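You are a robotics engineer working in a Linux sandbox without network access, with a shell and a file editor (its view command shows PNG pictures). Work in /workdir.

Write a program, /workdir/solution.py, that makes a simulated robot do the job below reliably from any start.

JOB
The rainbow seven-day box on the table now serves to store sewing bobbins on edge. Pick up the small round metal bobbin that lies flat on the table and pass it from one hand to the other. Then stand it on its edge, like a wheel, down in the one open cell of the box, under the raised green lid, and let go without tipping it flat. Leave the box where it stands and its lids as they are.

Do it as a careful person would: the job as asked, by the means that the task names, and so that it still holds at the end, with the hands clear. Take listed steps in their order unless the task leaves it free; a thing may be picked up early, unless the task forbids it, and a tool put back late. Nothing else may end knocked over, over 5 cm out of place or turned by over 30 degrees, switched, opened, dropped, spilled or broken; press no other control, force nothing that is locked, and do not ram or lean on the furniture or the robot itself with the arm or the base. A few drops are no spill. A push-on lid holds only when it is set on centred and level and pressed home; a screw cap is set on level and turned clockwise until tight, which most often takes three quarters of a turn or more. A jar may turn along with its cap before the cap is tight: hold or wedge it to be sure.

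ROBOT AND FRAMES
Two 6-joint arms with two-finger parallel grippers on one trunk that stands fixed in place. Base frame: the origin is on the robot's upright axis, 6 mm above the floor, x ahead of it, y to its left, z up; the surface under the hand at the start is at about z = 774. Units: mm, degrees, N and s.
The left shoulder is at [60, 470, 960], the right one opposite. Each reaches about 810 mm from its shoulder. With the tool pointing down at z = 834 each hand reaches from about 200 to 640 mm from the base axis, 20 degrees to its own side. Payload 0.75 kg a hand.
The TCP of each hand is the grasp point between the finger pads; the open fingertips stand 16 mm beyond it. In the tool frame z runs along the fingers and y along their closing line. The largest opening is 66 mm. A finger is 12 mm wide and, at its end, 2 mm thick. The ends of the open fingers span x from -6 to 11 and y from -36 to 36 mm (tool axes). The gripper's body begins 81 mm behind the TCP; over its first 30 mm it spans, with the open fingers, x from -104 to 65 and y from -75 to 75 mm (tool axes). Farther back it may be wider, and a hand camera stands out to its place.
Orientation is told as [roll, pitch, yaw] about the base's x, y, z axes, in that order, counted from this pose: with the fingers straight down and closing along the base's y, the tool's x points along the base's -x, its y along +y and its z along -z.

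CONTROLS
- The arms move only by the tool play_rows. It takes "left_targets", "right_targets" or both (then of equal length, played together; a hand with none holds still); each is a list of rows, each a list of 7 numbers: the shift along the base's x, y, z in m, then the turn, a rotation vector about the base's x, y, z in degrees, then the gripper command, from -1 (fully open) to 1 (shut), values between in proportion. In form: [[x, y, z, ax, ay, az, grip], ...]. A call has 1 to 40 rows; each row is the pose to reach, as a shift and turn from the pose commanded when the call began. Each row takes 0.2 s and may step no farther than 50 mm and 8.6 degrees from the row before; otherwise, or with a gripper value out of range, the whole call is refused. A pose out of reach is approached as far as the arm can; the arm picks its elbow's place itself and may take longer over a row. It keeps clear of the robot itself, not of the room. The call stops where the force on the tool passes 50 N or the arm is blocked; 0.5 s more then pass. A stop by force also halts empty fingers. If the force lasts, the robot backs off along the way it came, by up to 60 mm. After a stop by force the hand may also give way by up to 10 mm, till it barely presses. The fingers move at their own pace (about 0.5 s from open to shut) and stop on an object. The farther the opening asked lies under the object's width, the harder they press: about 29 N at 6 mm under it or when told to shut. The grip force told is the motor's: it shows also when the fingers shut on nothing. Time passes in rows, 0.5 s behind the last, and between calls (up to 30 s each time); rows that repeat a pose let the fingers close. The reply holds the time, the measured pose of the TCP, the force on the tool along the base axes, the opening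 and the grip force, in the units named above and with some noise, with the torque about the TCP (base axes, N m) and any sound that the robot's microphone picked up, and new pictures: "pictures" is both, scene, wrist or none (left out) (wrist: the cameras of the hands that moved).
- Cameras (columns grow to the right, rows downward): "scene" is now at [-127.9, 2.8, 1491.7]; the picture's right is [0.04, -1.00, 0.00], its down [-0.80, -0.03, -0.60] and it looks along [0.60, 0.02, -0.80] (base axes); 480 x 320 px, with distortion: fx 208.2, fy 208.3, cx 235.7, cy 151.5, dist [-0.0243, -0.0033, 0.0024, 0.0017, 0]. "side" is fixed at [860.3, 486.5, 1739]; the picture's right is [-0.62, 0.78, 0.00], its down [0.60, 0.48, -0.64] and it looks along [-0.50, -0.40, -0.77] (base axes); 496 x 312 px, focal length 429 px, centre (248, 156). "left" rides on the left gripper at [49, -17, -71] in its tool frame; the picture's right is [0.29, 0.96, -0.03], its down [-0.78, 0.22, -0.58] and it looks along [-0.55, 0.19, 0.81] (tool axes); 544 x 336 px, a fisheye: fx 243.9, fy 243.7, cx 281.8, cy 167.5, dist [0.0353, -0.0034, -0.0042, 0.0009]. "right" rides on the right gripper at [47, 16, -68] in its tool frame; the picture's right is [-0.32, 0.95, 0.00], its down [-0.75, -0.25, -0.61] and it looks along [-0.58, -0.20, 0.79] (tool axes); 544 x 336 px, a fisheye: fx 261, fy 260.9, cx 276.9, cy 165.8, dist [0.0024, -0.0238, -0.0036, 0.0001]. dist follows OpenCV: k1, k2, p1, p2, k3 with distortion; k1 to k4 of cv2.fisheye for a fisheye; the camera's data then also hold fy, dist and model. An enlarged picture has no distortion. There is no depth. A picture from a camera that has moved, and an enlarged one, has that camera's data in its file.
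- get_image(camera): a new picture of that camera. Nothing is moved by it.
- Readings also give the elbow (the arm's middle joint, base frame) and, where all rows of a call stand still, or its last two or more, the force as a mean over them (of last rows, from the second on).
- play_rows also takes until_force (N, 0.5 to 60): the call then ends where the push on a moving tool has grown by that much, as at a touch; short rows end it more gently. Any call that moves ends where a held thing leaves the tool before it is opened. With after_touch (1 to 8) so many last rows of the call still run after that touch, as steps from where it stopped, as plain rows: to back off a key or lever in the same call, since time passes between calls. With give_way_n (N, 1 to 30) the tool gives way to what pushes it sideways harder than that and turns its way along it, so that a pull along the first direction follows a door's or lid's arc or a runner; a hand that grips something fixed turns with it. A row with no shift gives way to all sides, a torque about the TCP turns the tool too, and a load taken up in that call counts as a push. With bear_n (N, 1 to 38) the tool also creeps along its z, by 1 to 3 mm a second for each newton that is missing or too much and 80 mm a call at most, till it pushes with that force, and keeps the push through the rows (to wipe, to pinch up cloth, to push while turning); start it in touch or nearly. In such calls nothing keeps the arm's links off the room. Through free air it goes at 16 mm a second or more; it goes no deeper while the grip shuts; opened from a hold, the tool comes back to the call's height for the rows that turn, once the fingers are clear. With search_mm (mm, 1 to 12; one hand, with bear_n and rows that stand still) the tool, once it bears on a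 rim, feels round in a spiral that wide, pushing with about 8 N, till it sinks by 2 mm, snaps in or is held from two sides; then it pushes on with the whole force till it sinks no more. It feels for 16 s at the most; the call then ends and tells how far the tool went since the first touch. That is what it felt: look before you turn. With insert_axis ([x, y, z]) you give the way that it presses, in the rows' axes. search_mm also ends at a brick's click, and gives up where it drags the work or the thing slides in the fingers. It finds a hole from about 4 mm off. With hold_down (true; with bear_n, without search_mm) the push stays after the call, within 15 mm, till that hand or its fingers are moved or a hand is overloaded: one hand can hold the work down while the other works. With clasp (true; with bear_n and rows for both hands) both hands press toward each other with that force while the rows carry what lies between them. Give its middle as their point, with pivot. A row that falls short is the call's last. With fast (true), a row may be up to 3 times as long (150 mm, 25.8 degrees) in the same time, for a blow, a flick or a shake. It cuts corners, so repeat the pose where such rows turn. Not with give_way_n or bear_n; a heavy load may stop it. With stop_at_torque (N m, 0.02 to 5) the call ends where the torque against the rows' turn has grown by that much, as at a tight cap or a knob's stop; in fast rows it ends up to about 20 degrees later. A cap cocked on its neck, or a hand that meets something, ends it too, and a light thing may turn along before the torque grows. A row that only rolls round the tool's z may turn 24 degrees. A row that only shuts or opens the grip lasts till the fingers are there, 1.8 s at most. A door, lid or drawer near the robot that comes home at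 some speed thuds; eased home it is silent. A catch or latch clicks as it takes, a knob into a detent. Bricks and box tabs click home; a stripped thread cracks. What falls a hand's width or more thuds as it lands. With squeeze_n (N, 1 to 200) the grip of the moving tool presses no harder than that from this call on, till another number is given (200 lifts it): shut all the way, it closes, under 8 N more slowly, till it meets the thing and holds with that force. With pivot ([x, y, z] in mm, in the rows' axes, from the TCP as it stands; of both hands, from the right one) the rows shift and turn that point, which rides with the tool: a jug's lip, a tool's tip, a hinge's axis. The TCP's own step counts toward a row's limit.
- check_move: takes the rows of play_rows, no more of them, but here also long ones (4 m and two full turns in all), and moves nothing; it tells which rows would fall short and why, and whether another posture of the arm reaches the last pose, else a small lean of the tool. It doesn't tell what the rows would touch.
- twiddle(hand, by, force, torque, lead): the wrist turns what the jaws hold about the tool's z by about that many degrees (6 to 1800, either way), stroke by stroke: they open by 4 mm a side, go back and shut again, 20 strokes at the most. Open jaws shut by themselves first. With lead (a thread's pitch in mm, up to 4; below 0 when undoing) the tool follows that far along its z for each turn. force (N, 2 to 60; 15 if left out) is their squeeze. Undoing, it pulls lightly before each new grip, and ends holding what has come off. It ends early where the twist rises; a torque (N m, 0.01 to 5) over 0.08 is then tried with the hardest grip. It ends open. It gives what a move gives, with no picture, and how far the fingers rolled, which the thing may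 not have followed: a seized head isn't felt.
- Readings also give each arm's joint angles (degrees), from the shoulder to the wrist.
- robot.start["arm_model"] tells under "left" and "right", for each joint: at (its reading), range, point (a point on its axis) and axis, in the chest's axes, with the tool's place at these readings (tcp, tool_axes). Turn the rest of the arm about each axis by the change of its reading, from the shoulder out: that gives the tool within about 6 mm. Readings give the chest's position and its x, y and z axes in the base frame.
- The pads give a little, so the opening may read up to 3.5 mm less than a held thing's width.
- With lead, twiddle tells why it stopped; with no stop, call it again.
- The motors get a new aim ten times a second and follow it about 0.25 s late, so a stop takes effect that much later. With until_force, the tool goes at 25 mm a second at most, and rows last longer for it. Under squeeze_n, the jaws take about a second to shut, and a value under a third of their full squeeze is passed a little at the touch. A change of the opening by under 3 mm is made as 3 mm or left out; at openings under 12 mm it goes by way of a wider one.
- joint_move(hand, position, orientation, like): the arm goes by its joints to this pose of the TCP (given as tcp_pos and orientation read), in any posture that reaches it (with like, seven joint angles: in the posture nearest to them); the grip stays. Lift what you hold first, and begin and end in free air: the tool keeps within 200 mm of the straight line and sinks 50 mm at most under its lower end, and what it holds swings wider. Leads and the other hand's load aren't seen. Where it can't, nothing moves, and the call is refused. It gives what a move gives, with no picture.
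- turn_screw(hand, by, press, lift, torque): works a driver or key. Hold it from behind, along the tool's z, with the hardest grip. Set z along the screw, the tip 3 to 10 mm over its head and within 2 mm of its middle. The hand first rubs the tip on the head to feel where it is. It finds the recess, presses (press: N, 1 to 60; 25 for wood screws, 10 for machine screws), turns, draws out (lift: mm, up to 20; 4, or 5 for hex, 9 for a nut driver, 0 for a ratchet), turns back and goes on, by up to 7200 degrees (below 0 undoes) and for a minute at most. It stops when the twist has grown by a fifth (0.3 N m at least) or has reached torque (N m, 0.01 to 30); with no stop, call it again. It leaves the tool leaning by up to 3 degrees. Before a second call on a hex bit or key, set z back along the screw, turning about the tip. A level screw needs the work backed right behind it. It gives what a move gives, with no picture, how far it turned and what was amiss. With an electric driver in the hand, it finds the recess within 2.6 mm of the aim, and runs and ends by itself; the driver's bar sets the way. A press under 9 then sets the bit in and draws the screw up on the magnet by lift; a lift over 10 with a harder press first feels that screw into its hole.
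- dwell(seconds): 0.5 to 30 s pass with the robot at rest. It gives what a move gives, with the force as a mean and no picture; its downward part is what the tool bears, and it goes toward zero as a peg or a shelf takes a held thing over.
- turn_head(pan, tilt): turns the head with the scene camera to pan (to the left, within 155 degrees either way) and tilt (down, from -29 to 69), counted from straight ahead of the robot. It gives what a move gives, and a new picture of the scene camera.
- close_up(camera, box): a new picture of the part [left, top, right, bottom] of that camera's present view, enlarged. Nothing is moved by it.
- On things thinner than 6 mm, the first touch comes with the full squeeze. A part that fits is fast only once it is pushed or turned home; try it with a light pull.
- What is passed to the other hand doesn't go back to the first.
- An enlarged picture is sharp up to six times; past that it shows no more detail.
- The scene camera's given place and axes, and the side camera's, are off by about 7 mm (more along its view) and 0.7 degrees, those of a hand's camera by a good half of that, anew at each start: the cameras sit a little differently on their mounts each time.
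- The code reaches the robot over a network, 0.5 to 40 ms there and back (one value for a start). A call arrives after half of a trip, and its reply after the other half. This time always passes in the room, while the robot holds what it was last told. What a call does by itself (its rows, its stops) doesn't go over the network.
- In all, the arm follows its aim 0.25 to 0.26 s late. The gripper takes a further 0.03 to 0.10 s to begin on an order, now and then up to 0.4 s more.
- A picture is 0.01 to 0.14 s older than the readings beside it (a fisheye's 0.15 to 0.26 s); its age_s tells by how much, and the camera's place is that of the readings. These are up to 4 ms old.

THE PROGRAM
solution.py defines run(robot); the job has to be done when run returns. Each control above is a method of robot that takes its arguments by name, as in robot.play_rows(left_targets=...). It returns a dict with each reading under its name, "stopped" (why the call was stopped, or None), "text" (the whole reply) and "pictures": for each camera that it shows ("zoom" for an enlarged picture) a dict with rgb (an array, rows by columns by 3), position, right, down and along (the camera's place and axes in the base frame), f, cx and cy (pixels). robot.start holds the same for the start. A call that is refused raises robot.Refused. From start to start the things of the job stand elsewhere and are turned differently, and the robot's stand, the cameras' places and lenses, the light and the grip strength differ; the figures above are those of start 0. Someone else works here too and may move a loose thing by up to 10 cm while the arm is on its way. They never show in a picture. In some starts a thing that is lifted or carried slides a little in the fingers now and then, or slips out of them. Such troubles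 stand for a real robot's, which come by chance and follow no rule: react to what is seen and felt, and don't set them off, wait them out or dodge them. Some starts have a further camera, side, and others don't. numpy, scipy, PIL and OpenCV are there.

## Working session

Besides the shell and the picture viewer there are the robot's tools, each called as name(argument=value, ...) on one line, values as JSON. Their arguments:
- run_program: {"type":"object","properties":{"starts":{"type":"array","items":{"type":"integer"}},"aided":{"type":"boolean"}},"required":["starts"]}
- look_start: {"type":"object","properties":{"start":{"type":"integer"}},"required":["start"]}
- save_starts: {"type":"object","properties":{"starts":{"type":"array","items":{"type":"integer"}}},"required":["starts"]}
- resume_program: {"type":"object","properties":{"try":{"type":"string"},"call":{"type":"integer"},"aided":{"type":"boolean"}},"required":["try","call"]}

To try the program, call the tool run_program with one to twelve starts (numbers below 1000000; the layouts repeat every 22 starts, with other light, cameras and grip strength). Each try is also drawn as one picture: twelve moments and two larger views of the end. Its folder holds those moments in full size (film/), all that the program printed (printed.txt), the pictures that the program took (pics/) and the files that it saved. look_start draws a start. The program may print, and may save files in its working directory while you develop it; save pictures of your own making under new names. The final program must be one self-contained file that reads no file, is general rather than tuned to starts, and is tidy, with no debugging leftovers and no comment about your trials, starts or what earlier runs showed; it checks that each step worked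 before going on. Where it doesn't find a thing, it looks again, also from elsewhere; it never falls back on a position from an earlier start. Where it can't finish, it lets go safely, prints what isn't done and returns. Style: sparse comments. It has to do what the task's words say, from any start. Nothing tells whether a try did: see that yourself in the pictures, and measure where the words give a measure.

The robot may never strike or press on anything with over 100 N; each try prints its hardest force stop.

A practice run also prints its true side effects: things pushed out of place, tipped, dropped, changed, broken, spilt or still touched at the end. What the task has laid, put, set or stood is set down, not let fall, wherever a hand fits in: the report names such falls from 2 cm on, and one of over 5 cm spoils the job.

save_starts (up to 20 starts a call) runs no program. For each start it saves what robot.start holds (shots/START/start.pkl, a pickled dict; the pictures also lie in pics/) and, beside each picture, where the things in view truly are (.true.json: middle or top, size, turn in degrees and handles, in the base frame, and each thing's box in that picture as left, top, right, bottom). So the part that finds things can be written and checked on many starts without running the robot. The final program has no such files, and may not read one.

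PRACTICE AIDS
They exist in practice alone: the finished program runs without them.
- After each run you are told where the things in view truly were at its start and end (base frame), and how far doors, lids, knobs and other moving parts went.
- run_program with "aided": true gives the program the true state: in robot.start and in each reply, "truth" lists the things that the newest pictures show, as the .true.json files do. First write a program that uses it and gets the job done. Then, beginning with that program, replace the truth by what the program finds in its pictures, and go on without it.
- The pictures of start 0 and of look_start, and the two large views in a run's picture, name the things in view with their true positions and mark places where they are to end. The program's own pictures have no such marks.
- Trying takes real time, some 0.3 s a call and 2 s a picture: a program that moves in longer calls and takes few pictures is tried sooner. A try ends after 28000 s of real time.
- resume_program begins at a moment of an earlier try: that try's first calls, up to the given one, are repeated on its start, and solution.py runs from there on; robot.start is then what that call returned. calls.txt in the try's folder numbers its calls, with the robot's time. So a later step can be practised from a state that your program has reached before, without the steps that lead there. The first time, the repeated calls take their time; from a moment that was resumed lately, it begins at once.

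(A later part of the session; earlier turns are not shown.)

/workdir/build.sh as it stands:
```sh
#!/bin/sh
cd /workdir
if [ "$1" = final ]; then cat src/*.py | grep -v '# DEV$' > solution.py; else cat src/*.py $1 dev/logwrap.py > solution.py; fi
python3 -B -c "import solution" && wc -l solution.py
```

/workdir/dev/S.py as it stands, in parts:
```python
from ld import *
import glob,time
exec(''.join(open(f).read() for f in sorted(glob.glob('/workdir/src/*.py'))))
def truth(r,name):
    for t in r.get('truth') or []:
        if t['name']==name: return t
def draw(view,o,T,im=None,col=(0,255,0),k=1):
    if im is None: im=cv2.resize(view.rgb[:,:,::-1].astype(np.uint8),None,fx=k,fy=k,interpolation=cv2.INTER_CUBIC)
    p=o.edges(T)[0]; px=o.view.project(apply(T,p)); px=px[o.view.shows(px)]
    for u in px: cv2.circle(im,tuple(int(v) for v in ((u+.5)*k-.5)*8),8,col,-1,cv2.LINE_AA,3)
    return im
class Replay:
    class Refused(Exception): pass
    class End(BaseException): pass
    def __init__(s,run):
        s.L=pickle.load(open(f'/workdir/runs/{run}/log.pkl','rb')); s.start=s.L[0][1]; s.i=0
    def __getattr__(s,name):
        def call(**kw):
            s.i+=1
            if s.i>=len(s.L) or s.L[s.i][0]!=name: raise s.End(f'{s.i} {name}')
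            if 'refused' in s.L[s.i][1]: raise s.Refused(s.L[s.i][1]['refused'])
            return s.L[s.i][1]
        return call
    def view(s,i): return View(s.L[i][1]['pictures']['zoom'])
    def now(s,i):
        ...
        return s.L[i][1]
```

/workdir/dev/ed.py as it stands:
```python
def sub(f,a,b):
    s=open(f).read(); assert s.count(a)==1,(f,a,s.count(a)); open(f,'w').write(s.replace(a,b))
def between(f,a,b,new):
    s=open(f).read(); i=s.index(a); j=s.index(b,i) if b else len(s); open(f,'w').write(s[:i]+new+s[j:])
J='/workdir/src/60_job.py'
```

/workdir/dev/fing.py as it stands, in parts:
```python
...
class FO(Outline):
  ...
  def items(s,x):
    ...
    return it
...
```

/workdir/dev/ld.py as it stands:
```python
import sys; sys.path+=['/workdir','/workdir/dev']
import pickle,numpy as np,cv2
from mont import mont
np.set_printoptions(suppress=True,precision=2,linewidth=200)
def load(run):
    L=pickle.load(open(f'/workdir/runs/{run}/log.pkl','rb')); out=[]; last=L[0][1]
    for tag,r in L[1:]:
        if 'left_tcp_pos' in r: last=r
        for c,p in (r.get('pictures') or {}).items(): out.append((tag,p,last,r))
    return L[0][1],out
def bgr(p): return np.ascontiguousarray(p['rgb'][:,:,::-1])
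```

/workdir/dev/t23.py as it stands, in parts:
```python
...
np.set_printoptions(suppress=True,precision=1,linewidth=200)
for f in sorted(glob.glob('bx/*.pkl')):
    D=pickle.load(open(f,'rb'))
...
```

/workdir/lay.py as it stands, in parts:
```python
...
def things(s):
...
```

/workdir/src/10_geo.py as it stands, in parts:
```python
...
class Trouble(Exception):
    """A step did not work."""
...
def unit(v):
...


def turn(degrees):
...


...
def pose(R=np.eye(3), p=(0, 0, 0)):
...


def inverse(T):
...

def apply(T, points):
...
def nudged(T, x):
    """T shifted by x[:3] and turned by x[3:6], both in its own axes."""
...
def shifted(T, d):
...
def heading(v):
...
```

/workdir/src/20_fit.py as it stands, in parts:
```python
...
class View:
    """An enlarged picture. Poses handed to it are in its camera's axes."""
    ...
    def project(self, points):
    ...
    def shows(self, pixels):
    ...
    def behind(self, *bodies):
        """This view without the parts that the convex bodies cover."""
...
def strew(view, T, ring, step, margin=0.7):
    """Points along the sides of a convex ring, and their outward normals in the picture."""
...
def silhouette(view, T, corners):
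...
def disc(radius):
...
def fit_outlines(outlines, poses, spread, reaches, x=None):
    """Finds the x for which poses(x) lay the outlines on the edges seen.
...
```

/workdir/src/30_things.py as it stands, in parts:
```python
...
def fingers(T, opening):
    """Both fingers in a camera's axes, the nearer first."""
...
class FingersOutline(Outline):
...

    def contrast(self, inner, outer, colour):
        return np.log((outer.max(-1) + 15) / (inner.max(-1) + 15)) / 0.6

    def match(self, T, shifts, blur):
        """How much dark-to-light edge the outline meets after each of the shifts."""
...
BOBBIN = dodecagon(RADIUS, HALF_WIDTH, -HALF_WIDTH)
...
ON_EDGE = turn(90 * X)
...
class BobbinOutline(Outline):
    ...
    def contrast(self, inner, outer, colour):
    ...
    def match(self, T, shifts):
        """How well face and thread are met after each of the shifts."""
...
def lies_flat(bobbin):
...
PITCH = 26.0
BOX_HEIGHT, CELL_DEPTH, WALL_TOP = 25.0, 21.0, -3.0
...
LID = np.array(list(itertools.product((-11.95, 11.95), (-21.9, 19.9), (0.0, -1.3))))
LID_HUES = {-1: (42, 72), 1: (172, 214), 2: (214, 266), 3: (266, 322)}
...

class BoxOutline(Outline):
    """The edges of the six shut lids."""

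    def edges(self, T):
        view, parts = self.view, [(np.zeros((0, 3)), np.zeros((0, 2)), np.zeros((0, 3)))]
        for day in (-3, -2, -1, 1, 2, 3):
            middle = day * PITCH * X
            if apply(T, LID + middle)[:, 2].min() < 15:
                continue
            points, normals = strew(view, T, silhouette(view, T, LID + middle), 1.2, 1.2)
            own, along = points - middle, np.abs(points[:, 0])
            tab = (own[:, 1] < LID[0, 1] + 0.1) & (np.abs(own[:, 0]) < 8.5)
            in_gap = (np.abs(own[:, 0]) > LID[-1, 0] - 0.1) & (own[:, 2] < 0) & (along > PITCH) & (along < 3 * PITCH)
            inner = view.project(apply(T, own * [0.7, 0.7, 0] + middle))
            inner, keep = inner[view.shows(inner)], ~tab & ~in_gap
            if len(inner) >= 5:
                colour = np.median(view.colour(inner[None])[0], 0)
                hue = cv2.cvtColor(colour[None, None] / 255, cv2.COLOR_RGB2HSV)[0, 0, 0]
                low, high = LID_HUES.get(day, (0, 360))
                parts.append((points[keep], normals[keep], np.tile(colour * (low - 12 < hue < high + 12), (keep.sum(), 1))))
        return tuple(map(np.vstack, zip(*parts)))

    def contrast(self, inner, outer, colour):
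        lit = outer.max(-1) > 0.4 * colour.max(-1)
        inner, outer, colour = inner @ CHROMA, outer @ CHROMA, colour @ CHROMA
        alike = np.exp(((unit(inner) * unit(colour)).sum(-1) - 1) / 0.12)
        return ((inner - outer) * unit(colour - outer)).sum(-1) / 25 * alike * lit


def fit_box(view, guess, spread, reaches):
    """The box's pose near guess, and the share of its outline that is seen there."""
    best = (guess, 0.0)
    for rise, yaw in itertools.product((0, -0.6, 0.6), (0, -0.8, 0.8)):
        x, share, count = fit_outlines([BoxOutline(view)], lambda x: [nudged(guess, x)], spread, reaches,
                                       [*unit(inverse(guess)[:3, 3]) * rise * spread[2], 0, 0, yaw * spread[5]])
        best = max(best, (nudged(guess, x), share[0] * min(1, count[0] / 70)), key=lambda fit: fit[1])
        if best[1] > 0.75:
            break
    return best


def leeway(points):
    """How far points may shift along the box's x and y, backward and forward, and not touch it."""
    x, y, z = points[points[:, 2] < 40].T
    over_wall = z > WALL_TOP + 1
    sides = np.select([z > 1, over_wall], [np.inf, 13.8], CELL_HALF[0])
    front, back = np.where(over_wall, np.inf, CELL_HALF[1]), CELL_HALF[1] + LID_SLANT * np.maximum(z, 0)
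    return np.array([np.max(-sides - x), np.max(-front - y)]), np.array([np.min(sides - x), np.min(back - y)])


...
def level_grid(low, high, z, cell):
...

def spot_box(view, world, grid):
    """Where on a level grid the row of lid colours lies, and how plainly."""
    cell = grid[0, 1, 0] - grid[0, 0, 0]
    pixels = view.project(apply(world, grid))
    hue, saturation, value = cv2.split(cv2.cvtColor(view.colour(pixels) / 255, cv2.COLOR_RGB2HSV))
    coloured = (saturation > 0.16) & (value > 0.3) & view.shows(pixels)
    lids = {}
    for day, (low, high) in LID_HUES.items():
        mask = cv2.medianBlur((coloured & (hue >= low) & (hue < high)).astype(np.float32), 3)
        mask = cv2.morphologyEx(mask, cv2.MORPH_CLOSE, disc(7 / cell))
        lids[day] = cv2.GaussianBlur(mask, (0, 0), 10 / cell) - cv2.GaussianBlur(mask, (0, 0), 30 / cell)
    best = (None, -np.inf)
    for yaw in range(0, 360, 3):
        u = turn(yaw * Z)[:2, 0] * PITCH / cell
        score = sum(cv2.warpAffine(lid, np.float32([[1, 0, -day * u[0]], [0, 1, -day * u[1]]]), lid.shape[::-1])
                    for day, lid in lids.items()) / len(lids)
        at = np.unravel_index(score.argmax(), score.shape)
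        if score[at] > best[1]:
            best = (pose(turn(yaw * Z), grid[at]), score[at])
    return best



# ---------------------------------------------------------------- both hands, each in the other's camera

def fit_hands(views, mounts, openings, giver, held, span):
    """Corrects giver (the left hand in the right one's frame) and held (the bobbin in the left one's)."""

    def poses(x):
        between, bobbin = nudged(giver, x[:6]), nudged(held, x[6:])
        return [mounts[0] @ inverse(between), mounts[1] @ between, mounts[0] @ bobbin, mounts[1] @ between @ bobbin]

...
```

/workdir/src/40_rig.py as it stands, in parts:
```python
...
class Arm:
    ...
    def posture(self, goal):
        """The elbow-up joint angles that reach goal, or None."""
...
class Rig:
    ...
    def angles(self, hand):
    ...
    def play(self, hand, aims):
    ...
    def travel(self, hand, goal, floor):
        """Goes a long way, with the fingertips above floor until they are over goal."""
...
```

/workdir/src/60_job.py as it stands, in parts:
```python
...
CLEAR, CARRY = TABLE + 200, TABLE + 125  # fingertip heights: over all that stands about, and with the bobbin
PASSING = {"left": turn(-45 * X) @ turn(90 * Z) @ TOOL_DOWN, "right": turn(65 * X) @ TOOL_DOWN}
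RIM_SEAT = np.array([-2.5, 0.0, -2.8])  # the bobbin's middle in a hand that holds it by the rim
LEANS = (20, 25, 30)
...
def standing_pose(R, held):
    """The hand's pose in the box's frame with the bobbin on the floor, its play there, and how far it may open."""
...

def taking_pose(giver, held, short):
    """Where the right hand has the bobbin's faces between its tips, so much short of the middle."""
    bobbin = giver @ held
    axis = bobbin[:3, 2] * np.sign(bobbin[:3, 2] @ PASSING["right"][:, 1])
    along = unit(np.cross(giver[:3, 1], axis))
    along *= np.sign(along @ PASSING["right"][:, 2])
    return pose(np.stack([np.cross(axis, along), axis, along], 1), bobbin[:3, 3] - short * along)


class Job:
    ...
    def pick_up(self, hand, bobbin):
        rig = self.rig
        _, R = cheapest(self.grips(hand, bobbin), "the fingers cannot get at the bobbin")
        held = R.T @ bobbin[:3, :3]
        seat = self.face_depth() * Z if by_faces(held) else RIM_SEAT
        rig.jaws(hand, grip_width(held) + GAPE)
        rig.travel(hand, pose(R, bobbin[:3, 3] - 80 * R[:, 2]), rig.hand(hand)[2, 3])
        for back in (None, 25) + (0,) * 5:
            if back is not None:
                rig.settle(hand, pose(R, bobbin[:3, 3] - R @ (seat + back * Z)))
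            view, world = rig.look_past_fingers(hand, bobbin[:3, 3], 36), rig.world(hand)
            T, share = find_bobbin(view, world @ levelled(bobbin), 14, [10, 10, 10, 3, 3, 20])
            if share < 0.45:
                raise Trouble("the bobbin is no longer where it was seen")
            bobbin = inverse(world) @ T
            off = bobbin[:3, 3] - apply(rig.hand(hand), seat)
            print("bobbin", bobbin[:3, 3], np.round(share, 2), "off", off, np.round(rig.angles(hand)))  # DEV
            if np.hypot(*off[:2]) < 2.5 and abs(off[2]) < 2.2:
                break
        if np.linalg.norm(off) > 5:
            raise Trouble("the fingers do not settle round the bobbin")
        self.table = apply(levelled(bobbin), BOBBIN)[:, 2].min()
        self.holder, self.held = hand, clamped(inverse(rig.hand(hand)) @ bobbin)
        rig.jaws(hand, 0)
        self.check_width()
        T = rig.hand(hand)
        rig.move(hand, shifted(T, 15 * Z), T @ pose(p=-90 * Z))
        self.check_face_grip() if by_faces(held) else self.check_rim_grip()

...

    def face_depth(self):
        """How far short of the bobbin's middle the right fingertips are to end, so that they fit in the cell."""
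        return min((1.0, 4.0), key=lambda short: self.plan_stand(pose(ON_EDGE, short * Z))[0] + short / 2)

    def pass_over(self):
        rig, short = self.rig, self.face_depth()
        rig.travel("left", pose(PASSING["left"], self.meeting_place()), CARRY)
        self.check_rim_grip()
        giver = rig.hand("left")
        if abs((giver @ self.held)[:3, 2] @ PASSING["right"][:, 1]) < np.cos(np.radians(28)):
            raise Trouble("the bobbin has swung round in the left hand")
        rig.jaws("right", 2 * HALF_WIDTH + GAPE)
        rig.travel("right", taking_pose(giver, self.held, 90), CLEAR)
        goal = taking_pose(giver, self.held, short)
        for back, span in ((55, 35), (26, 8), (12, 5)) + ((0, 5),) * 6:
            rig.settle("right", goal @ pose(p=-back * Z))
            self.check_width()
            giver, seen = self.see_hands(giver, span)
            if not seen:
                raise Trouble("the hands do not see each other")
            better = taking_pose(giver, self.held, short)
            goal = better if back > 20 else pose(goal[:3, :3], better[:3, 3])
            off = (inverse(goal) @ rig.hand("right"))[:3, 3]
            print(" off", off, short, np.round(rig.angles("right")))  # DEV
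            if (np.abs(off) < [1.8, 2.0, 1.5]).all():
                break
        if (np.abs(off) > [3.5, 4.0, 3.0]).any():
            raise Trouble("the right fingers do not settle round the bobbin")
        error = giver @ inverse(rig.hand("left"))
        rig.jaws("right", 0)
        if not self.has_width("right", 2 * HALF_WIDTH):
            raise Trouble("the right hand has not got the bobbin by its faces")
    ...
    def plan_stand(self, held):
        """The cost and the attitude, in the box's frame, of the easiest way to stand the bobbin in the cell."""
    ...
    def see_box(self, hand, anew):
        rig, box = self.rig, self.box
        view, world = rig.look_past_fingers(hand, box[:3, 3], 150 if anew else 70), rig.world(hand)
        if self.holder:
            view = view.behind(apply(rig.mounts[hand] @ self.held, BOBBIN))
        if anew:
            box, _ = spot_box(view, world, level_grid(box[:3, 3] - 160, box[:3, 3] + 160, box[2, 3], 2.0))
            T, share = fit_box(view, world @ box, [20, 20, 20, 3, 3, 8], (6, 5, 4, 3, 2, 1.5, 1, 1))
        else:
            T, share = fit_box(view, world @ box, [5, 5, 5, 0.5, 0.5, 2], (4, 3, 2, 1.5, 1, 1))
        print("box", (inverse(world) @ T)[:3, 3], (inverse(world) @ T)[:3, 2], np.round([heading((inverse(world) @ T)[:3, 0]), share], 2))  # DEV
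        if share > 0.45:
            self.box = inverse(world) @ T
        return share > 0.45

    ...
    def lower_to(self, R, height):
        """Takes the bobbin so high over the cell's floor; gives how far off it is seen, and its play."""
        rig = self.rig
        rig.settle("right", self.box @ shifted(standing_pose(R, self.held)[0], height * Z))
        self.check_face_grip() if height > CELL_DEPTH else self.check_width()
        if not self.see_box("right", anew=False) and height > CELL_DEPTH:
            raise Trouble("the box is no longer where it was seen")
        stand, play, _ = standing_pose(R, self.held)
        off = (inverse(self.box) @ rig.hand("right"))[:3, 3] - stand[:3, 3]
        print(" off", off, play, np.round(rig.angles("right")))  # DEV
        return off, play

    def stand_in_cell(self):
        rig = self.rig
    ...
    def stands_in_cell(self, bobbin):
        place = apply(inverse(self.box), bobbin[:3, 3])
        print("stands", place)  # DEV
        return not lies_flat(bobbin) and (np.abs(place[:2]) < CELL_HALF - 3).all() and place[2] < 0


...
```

```bash
cd /workdir && python3 - <<'E'
exec(open('dev/ed.py').read())
T='src/30_things.py'
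between(T,'class BoxOutline(Outline):','    def contrast(self, inner, outer, colour):\n        lit','''class BoxOutline(Outline):
    """The edges of the six shut lids: either their long sides or their ends."""

    def __init__(self, view, sides):
        super().__init__(view)
        self.sides = sides

    def edges(self, T):
        view, parts = self.view, [(np.zeros((0, 3)), np.zeros((0, 2)), np.zeros((0, 3)))]
        for day in (-3, -2, -1, 1, 2, 3):
            middle = day * PITCH * X
            if apply(T, LID + middle)[:, 2].min() < 15:
                continue
            points, normals = strew(view, T, silhouette(view, T, LID + middle), 1.2, 1.2)
            own, along = points - middle, np.abs(points[:, 0])
            side = np.abs(own[:, 0]) > LID[-1, 0] - 0.1
            tab = (own[:, 1] < LID[0, 1] + 0.1) & (np.abs(own[:, 0]) < 8.5)
            in_gap = side & (own[:, 2] < 0) & (along > PITCH) & (along < 3 * PITCH)
            inner = view.project(apply(T, own * [0.7, 0.7, 0] + middle))
            inner, keep = inner[view.shows(inner)], (side == self.sides) & ~tab & ~in_gap
            if len(inner) >= 5:
                colour = np.median(view.colour(inner[None])[0], 0)
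                hue = cv2.cvtColor(colour[None, None] / 255, cv2.COLOR_RGB2HSV)[0, 0, 0]
                low, high = LID_HUES.get(day, (0, 360))
                colour *= low - 12 < hue < high + 12
                parts.append((points[keep], normals[keep], np.tile(colour, (keep.sum(), 1))))
        return tuple(map(np.vstack, zip(*parts)))

''')
between(T,'def fit_box(','def leeway(','''def fit_box(view, guess, spread, reaches):
    """The box's pose near guess, and the lesser share of the lids' sides and ends that is seen there."""
    best, outlines = (guess, 0.0), [BoxOutline(view, sides) for sides in (True, False)]
    for rise, aside in itertools.product((0, -0.6, 0.6), (0, -4, 4)):
        start = unit(inverse(guess)[:3, 3]) * rise * spread[2] + aside * Y
        x, share, count = fit_outlines(outlines, lambda x: [nudged(guess, x)] * 2, spread, reaches, [*start, 0, 0, 0])
        best = max(best, (nudged(guess, x), min(share * np.minimum(1, count / [50, 12]))), key=lambda fit: fit[1])
        if best[1] > 0.7:
            break
    return best


''')
between(T,'def spot_box(','\n\n# ---------------------------------------------------------------- both hands','''def spot_box(view, world, grid):
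    """Where on a level grid the row of lid colours lies, and how plainly."""
    cell = grid[0, 1, 0] - grid[0, 0, 0]
    pixels = view.project(apply(world, grid))
    hue, saturation, value = cv2.split(cv2.cvtColor(view.colour(pixels) / 255, cv2.COLOR_RGB2HSV))
    shown = (value > 0.3) & view.shows(pixels)
    blobs, votes = {}, {}
    for day, (low, high) in LID_HUES.items():
        mask = cv2.medianBlur((shown & (saturation > 0.16) & (hue >= low) & (hue < high)).astype(np.float32), 3)
        mask = cv2.morphologyEx(mask, cv2.MORPH_CLOSE, disc(7 / cell))
        blobs[day] = cv2.GaussianBlur(mask, (0, 0), 10 / cell) - cv2.GaussianBlur(mask, (0, 0), 30 / cell)
        votes[day] = np.where(mask > 0, 1.0, -1.5 * shown)

    def place_row(yaw):
        u = turn(yaw * Z)[:2, 0] * PITCH / cell
        score = sum(cv2.warpAffine(blob, np.float32([[1, 0, -day * u[0]], [0, 1, -day * u[1]]]), blob.shape[::-1])
                    for day, blob in blobs.items()) / len(blobs)
        return pose(turn(yaw * Z), grid.reshape(-1, 3)[score.argmax()]), score.max()

    def place_lids(T):
        shifts, score = level_grid((-16, -16), (17, 17), 0.0, 1.0).reshape(-1, 3), 0
        for day, vote in votes.items():
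            top = apply(T, level_grid((-11, -21), (12, 20), 0.0, 2.0).reshape(-1, 3) + day * PITCH * X)
            at = (top + shifts[:, None] - grid[0, 0])[..., :2] / cell
            score += cv2.remap(vote, at.astype(np.float32), None, cv2.INTER_LINEAR).sum(1)
        return shifted(T, shifts[score.argmax()]), score.max()

    row, plain = max(map(place_row, range(0, 360, 3)), key=lambda fit: fit[1])
    box, _ = max((place_lids(row @ pose(turn(yaw * Z))) for yaw in range(-20, 21, 2)), key=lambda fit: fit[1])
    return box, plain
''')
E
cd dev && python3 t23.py | awk '{printf "%s | ", $0} NR%2==0 {print ""}' | sed 's/_start/_/g; s/ plain [0-9.]*//g'
cat > t24.py <<'E'
from S import *
np.set_printoptions(suppress=True,precision=1,linewidth=200)
def one(f):
    D=pickle.load(open(f,'rb')); o=[]; box=None; t0=time.time()
    for d in D:
        view=View(d['pic']).behind(*fingers(d['mount'],d['op'])); w=d['world']
        if d['held'] is not None: view=view.behind(apply(d['mount']@d['held'],BOBBIN))
        if d['anew']:
            box=d['box']; g,pl=spot_box(view,w,level_grid(box[:3,3]-160,box[:3,3]+160,box[2,3],2.0)); T,s=fit_box(view,w@g,[20,20,20,3,3,8],(6,5,4,3,2,1.5,1,1))
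        else: T,s=fit_box(view,w@box,[5,5,5,.5,.5,2],(4,3,2,1.5,1,1))
        _,sh,c=fit_outlines([BoxOutline(view,k) for k in (True,False)],lambda x:[nudged(T,x)]*2,[.01]*6,(1,))
        box=inverse(w)@T; e=np.linalg.norm(box[:3,3]-d['after'][:3,3])
        o.append(f"{'*' if d['anew'] else ''}{int(sh[0]*100)}/{int(sh[1]*100)}({c[1]})"+(f'!{e:.0f}' if e>1 else ''))
    return f[3:-4].replace('start','')+' '+' '.join(o)+' %.0fs'%(time.time()-t0)
from multiprocessing import Pool
with Pool(2) as p: print(*p.map(one,sorted(glob.glob('bx/*.pkl'))),sep='\n')
E
python3 t24.py
```

```text
011_45 60 [-1.  -0.7] z 1 yaw 0.5 | 011_45 80 [ 0.1 -1.6] z -2 yaw 1.3 | 
011_47 60 [ 0.2 -0.9] z -1 yaw -0.3 | 011_47 80 [ 0.3 -0.4] z 2 yaw -0.8 | 
011_48 60 [ 3.5 -0.4] z -11 yaw 1.1 | 011_48 80 [0.3 0.6] z -1 yaw -1.0 | 
011_49 62 [-0.5 -0.2] z -5 yaw -0.2 | 011_49 82 [ 0.3 -0.7] z -1 yaw -0.1 | 
011_50 60 [ 2.4 -0.6] z -14 yaw 0.5 | 011_50 80 [ 0.3 -1.4] z -0 yaw 0.6 | 
011_52 62 [ 1.3 -0.4] z -6 yaw -0.3 | 011_52 82 [ 1.2 -0.6] z -3 yaw -1.5 | 
011_54 78 [ 0.6 -0.4] z -3 yaw -0.2 | 011_54 101 [ 0.1 -0.5] z -2 yaw -0.4 | 
011_55 62 [-0.2 -0.8] z 1 yaw -1.2 | 011_55 84 [-0.2 -0.5] z -0 yaw -0.2 | 
011_56 68 [ 0.3 -0.7] z -2 yaw 0.6 | 011_56 88 [-0.3 -0.5] z 0 yaw -0.0 | 
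011_58 62 [ 3.1 -0.3] z -16 yaw -0.0 | 011_58 82 [-0.4 -1.2] z 0 yaw 1.0 | 
012_13 101 [ 3.  -0.6] z -16 yaw 0.9 | 012_13 121 [ 0.6 -1.3] z -0 yaw 0.8 | 
012_15 134 [ 0.3 -0.1] z -3 yaw -0.3 | 012_15 157 [ 0.6 -1. ] z -1 yaw -0.4 | 
012_16 173 [ 2.8 -0.9] z -14 yaw 0.7 | 012_16 193 [-0.1 -1.3] z -1 yaw 0.4 | 
012_17 90 [ 0.6 -0.9] z -3 yaw -1.3 | 012_17 118 [-0.8  0. ] z -1 yaw -0.8 | 
013_16 120 [3.5 0.7] z -14 yaw -0.7 | 013_16 142 [ 0.1 -1. ] z -0 yaw 0.5 | 
013_18 22 [1.  0.6] z -0 yaw -0.7 | 013_18 78 [1.  0.1] z -14 yaw -1.7 | 
013_18 91 [-4.1 -0.2] z 11 yaw -0.9 | 013_18 117 [-0.7 -1.1] z -2 yaw 0.5 | 
013_20 111 [-0.7 -0.4] z -15 yaw 0.9 | 013_20 131 [-1.5 -0.5] z -0 yaw -0.4 | 
013_21 60 [ 0.1 -2.4] z -0 yaw 1.3 | 013_21 81 [ 0.2 -1.1] z 0 yaw -0.0 | 
013_7 66 [-1.8 -1.7] z -8 yaw 0.3 | 013_7 88 [-1.8 -1.7] z -0 yaw 0.3 | 
013_7 90 [-0.1 -0.3] z -0 yaw -0.7 | 013_7 104 [-0.2 -0.1] z -8 yaw 0.3 | 
011_45 *95/95(80) 96/95(56) 95/92(49) 93/90(44) 96/83(37) 95/82(37) 70/83(37)!2 *96/94(81) 2s
011_47 *64/88(67) 84/87(70) 78/77(76) 82/79(74) 80/85(73) 61/83(73) 59/77(71) *83/78(125) 3s
011_48 *84/92(104) 89/85(87) 89/71(79) 82/79(76) 66/85(78) 79/95(72) 77/94(71) *70/96(142) 2s
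011_49 *88/74(110) 86/77(82) 87/78(71) 91/78(63) 89/76(61) 84/78(57) 88/82(49) *87/72(146) 2s
011_50 *73/93(123) 93/95(108) 87/95(103) 90/95(100) 78/93(94) 72/92(91) 68/90(89) *78/91(159) 2s
011_52 *74/86(95) 94/90(83) 83/93(68) 87/90(74) 87/92(72) 84/92(75) 74/91(71) *65/89(125) 2s
011_54 *83/92(94) 73/96(86) 85/96(83) 85/79(86) 85/82(90) 81/81(85) 78/80(82) 74/81(81) *64/81(145) 2s
011_55 *87/88(90) 84/89(88) 78/77(72) 74/72(85) 78/86(71) 69/86(72) 69/81(78) 65/86(70) *73/85(143) 2s
011_56 *67/69(106) 88/95(75) 74/94(69) 84/98(59) 72/95(62) 64/90(62) 58/88(63) *75/89(117) 3s
011_58 *89/97(108) 94/98(63) 90/98(62) 93/98(62) 78/79(88) 71/73(86) 69/69(82) *78/93(146) 2s
012_13 *76/91(111) 70/92(93) 89/90(102) 87/93(95) 77/93(94) 79/95(95) 70/94(95) *71/79(156) 2s
012_15 *92/89(109) 90/88(85) 86/91(78) 87/92(76) 76/93(84) 77/86(87) 76/87(87) 73/84(75) *82/88(155) 2s
012_16 *95/93(111) 94/86(86) 92/83(86) 94/91(84) 80/92(83) 76/90(84) 81/93(79) *87/87(142) 2s
012_17 *68/87(107) *77/61(165) 3s
013_16 *94/94(128) 96/96(103) 90/90(96) 90/81(88) 83/86(83) 80/87(82) 81/85(83) 84/88(84) *88/79(157) 2s
013_18 *43/91(97) *66/85(153) *91/95(99) 97/83(57) 94/87(55) 97/76(48) 97/80(47) 96/79(45) 97/75(48) 96/77(45) 89/81(44) *88/86(102) 4s
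013_20 *97/80(110) 96/89(77) 96/86(67) 83/87(65) 87/87(61) 84/89(55) 91/90(52) *87/85(145) 2s
013_21 *88/89(109) 97/89(81) 94/86(89) 94/84(92) 84/81(100) 84/82(102) 78/82(98) *77/82(159) 2s
013_7 *70/53(109)!15 96/95(75)!15 96/87(42)!15 95/93(37)!15 52/70(35)!10 34/60(37)!7 34/63(37)!6 36/68(37)!7 37/62(37)!7 *74/56(108)!16 *89/83(129) *67/68(147) 6s
```

```bash
cd /workdir/dev && cat > t25.py <<'E'
from S import *
ims=[]
for a in sys.argv[1:]:
    r,i=a.split(':'); d=[d for d in pickle.load(open(f'bx/{r}.pkl','rb')) if d['i']==int(i)][0]
    view=View(d['pic']).behind(*fingers(d['mount'],d['op'])); w=d['world']
    if d['held'] is not None: view=view.behind(apply(d['mount']@d['held'],BOBBIN))
    box=d['box']; g,pl=spot_box(view,w,level_grid(box[:3,3]-160,box[:3,3]+160,box[2,3],2.0)); T,s=fit_box(view,w@g,[20,20,20,3,3,8],(6,5,4,3,2,1.5,1,1))
    T2,s2=fit_box(view,w@g,[20,20,20,3,3,8],(4,3,2,1.5,1,1))
    print(a,s,(inverse(w)@T)[:3,2:].T.round(2),s2,(inverse(w)@T2)[:3,2:].T.round(2),view.rgb.shape)
    k=3; im=draw(view,BoxOutline(view,True),T,k=k,col=(0,0,0)); im=draw(view,BoxOutline(view,False),T,im,(0,255,0),k)
    c=(view.project(T[:3,3])*k).astype(int); im=cv2.copyMakeBorder(im,700,700,700,700,0)[c[1]+500:c[1]+900,c[0]+50:c[0]+1350]; ims.append(im)
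cv2.imwrite('/workdir/v/a.png',np.vstack(ims))
E
python3 t25.py 013_start18:22 013_start7:66
```

```text
013_start18:22 0.44294082547828084 [[ -0.02   0.02   1.  ]
 [427.37  29.17 799.21]] 0.4429217965198493 [[ -0.02   0.02   1.  ]
 [427.37  29.16 799.2 ]] (544, 544, 3)
013_start7:66 0.5334554260303509 [[  0.02  -0.01   1.  ]
 [518.19 -10.84 806.53]] 0.5334460223041663 [[  0.02  -0.01   1.  ]
 [518.19 -10.84 806.54]] (544, 544, 3)
```

View /workdir/v/a.png

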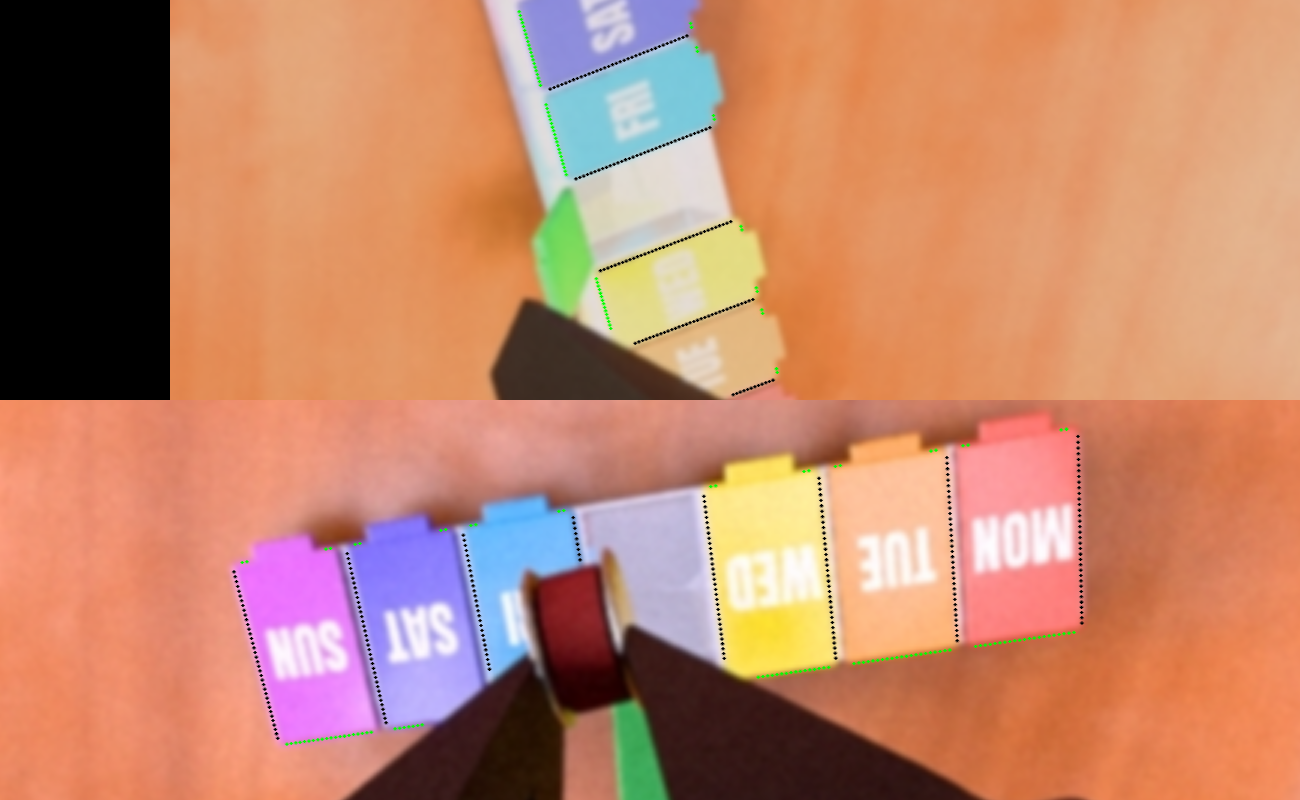

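```bash
cd /workdir/dev && cat > t26.py <<'E'
from S import *
np.set_printoptions(suppress=True,precision=2,linewidth=200)
OFF=[(0,10),(0,-10),(0,16),(0,-16),(26,0),(-26,0),(12,0),(0,6),(0,-6)]
def one(f):
    D=pickle.load(open(f,'rb')); o=[]
    for d in [d for d in D if not d['anew']][:4:2]:
        view=View(d['pic']).behind(*fingers(d['mount'],d['op'])); w=d['world']
        if d['held'] is not None: view=view.behind(apply(d['mount']@d['held'],BOBBIN))
        r=[]
        for off in OFF:
            T,s=fit_box(view,w@d['after']@pose(p=[*off,0]),[5,5,5,.5,.5,2],(4,3,2,1.5,1,1))
            e=np.linalg.norm((inverse(w@d['after'])@T)[:3,3]); r.append(s if e>2.5 else -1)
        o.append(r)
    return o
from multiprocessing import Pool
with Pool(2) as p: A=np.array(sum(p.map(one,[f for f in sorted(glob.glob('bx/*.pkl')) if 'start7' not in f]),[]))
print(OFF); print('recovered',(A<0).mean(0)); print('max wrong',A.max(0)); print('2nd',np.sort(A,0)[-2])
E
python3 t26.py
cat > t4.py <<'E'
from S import *
import os; os.chdir('/workdir')
from lay import things
class F: pass
for k in range(22):
    r=F(); r.start=pickle.load(open(f'shots/{k}/start.pkl','rb')); job=Job(r); c=things(k)['thursday cell of the pill box']
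    job.box=box=pose(turn(c['yaw']*Z),np.array(c['top'])+23.4*Z); t0=time.time(); out=[]
    for short in (1,2.5,4):
        held=pose(ON_EDGE,short*Z); cost,R=job.plan_stand(held); T,play,op=standing_pose(R,held); q=job.rig.arms['right'].posture(box@T)
        out.append(f"{cost:4.1f} {'AL' if abs(R[0,1])>.7 else 'ac'} z{R[:2,2].round(2)+0} pl{play.round(1)} op{op:4.1f} el{q[2]:3.0f}")
    if float(out[0][:4])>1.5: print(k,' | '.join(out))
E
python3 t4.py
```

```text
[(0, 10), (0, -10), (0, 16), (0, -16), (26, 0), (-26, 0), (12, 0), (0, 6), (0, -6)]
recovered [0.38 0.53 0.   0.   0.   0.   0.   1.   1.  ]
max wrong [ 0.64  0.56  0.09  0.56  0.59  0.55  0.31 -1.   -1.  ]
2nd [ 0.06  0.53  0.08  0.54  0.52  0.54  0.28 -1.   -1.  ]
7  6.3 ac z[ 0.26 -0.25] pl[1.6 3.5] op16.2 el 35 |  5.9 ac z[ 0.17 -0.25] pl[1.6 3.8] op16.8 el 34 |  4.8 AL z[ 0.05 -0.26] pl[2.4 6.6] op14.5 el 33
14  2.0 ac z[0.   0.16] pl[2.1 9.1] op20.0 el 44 |  1.9 ac z[0.   0.16] pl[2.1 9.8] op20.0 el 44 |  1.6 AL z[-0.05  0.17] pl[2.9 9.1] op15.4 el 46
19  2.7 ac z[-0.26  0.15] pl[1.8 8.1] op20.0 el 44 |  2.4 ac z[-0.34  0.05] pl[1.7 8.3] op20.0 el 41 |  2.2 ac z[-0.34  0.1 ] pl[1.7 9.1] op20.0 el 47
```

```bash
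cd /workdir/dev && cat > t27.py <<'E'
from S import *
np.set_printoptions(suppress=True,precision=1,linewidth=200)
def one(f):
    D=pickle.load(open(f,'rb')); o=[]; t0=time.time()
    for d in [d for d in D if not d['anew']]:
        view=View(d['pic']).behind(*fingers(d['mount'],d['op'])); w=d['world']
        if d['held'] is not None: view=view.behind(apply(d['mount']@d['held'],BOBBIN))
        box=d['after']; g,pl=spot_box(view,w,level_grid(box[:3,3]-160,box[:3,3]+160,box[2,3],2.0)); e=inverse(box)@g
        o.append(f'{np.linalg.norm(e[:2,3]):.1f}/{heading(e[:,0]):.0f}')
    return f[3:-4].replace('start','')+' '+' '.join(o)+' %.1fs'%(time.time()-t0)
from multiprocessing import Pool
with Pool(2) as p: print(*p.map(one,sorted(glob.glob('bx/*.pkl'))),sep='\n')
E
python3 t27.py
```

```text
011_45 1.0/-0 1.0/0 1.0/-2 6.4/-11 7.8/-11 6.4/-11 5.3s
011_47 1.0/0 52.4/177 53.1/178 1.0/-1 1.0/-2 0.0/-0 5.1s
011_48 1.0/1 1.0/1 1.0/1 0.0/0 0.0/0 0.0/-1 5.0s
011_49 0.0/-1 1.0/-1 1.0/-2 7.2/-12 7.2/-12 7.2/-14 5.0s
011_50 1.0/1 0.0/-0 1.0/1 1.0/0 1.0/0 2.0/1 5.1s
011_52 1.4/-2 1.0/-2 1.4/-3 1.4/-3 1.4/-3 1.4/-3 5.3s
011_54 1.0/0 2.0/1 1.0/0 1.0/0 1.0/0 1.0/0 2.0/1 5.6s
011_55 1.4/-0 0.0/-1 1.4/1 0.0/-1 1.4/1 0.0/-1 1.4/-0 5.5s
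011_56 1.0/-1 0.0/-0 1.0/0 1.0/-2 1.4/-2 1.4/-2 4.7s
011_58 0.0/-0 0.0/0 0.0/-1 0.0/-1 0.0/-1 0.0/-1 5.0s
012_13 1.0/-0 1.0/1 0.0/-1 1.0/1 0.0/-1 1.0/1 4.5s
012_15 1.4/-0 1.4/-0 1.4/-0 1.4/-0 2.2/1 1.4/0 2.2/1 5.3s
012_16 1.0/-0 0.0/-1 0.0/-1 0.0/-1 1.0/0 1.0/0 4.5s
012_17  0.0s
013_16 0.0/-1 0.0/-1 1.0/0 0.0/-1 1.0/0 0.0/-1 0.0/-1 5.2s
013_18 1.0/1 1.0/-1 6.0/-12 1.0/0 1.0/-1 1.0/0 5.1/-11 2.0/0 6.3s
013_20 1.0/-0 1.0/-0 1.4/-0 1.0/-0 1.0/0 1.4/0 4.7s
013_21 1.0/0 1.0/0 2.0/1 1.0/0 1.0/0 1.0/0 4.4s
013_7 13.0/0 13.0/0 13.9/-1 9.2/-1 6.1/-2 5.1/-1 6.1/-2 6.1/-2 6.1s
```

```bash
cd /workdir && python3 - <<'E'
exec(open('dev/ed.py').read())
between(J,'    def face_depth(self):','        rig.travel("left", pose(PASSING','''    def pass_over(self):
        rig = self.rig
''')
sub(J,'self.face_depth() * Z if','FACE_SEAT if')
between(J,'RIM_SEAT = ','LEANS = ','''RIM_SEAT, FACE_SEAT = np.array([[-2.5, 0.0, -2.8], [0.0, 0.0, 0.5]])  # the bobbin's middle in the hand
''')
sub(J,'''def taking_pose(giver, held, short):
    """Where the right hand has the bobbin's faces between its tips, so much short of the middle."""''','''def taking_pose(giver, held):
    """Where the right hand has the bobbin's faces between its tips."""''')
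sub(J,'bobbin[:3, 3] - short * along)','bobbin[:3, 3]) @ pose(p=-FACE_SEAT)')
sub(J,'''        rig.travel("right", taking_pose(giver, self.held, 90), CLEAR)
        goal = taking_pose(giver, self.held, short)
''','''        goal = taking_pose(giver, self.held)
        rig.travel("right", goal @ pose(p=-90 * Z), CLEAR)
''')
sub(J,'taking_pose(giver, self.held, short)','taking_pose(giver, self.held)')
sub(J,'off, short, np','off, np')
s=open(J).read(); a='''        if share > 0.45:
            self.box = inverse(world) @ T
        return share > 0.45'''
sub(J,a,a.replace('0.45','0.35'))
sub(J,'''        print(" off", off, play, np.round(rig.angles("right")))  # DEV
''','''        print(" off", off, play, np.round(rig.angles("right")))  # DEV
        if height < CELL_DEPTH and off[2] > height + 7:
            raise Trouble("the bobbin has met the box on its way down")
''')
sub(J,'return not lies_flat(bobbin) and (np.abs','return abs(bobbin[2, 2]) < 0.4 and (np.abs')
E
sed -n '/def lower_to/,/rig.jaws("right", max(standing/p' src/60_job.py | grep -v DEV | head -5; grep -h " off" runs/01[123]_*/out.txt | awk 'NF>12' | wc -l; python3 - <<'E'
import glob,re
for f in sorted(glob.glob('/workdir/runs/01[123]_*/out.txt')):
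    z=[]
    for l in open(f):
        m=re.match(r'\[\d+\]  off \[(.*?)\] \[(.*?)\] \[',l)
        if m: z.append('%.0f'%float(m[1].split()[2]))
    print(f.split('/')[-2][4:],*z,end=' | ')
E
```

```text
    def lower_to(self, R, height):
        """Takes the bobbin so high over the cell's floor; gives how far off it is seen, and its play."""
        rig = self.rig
        rig.settle("right", self.box @ shifted(standing_pose(R, self.held)[0], height * Z))
        self.check_face_grip() if height > CELL_DEPTH else self.check_width()
284
start45 44 32 14 6 2 | start47 40 31 16 6 1 | start48 44 32 15 7 1 | start49 44 31 16 7 0 | start50 44 31 16 8 0 | start52 37 30 13 7 0 | start54 44 32 28 15 8 1 | start55 44 36 15 8 3 -0 | start56 43 30 15 8 2 | start58 44 34 14 6 -1 | start13 44 32 15 7 -0 | start15 43 31 27 15 7 1 | start16 44 32 15 7 1 | start17 | start16 45 33 15 7 2 1 | start18 40 26 28 28 15 11 1 | start20 44 32 16 7 1 | start21 42 33 14 7 1 | start7 42 20 17 15 14 14 14 | 
```

```bash
cd /workdir && ./build.sh && rm -rf keep/src_v4 && cp -r src keep/src_v4
```

```text
1336 solution.py
```

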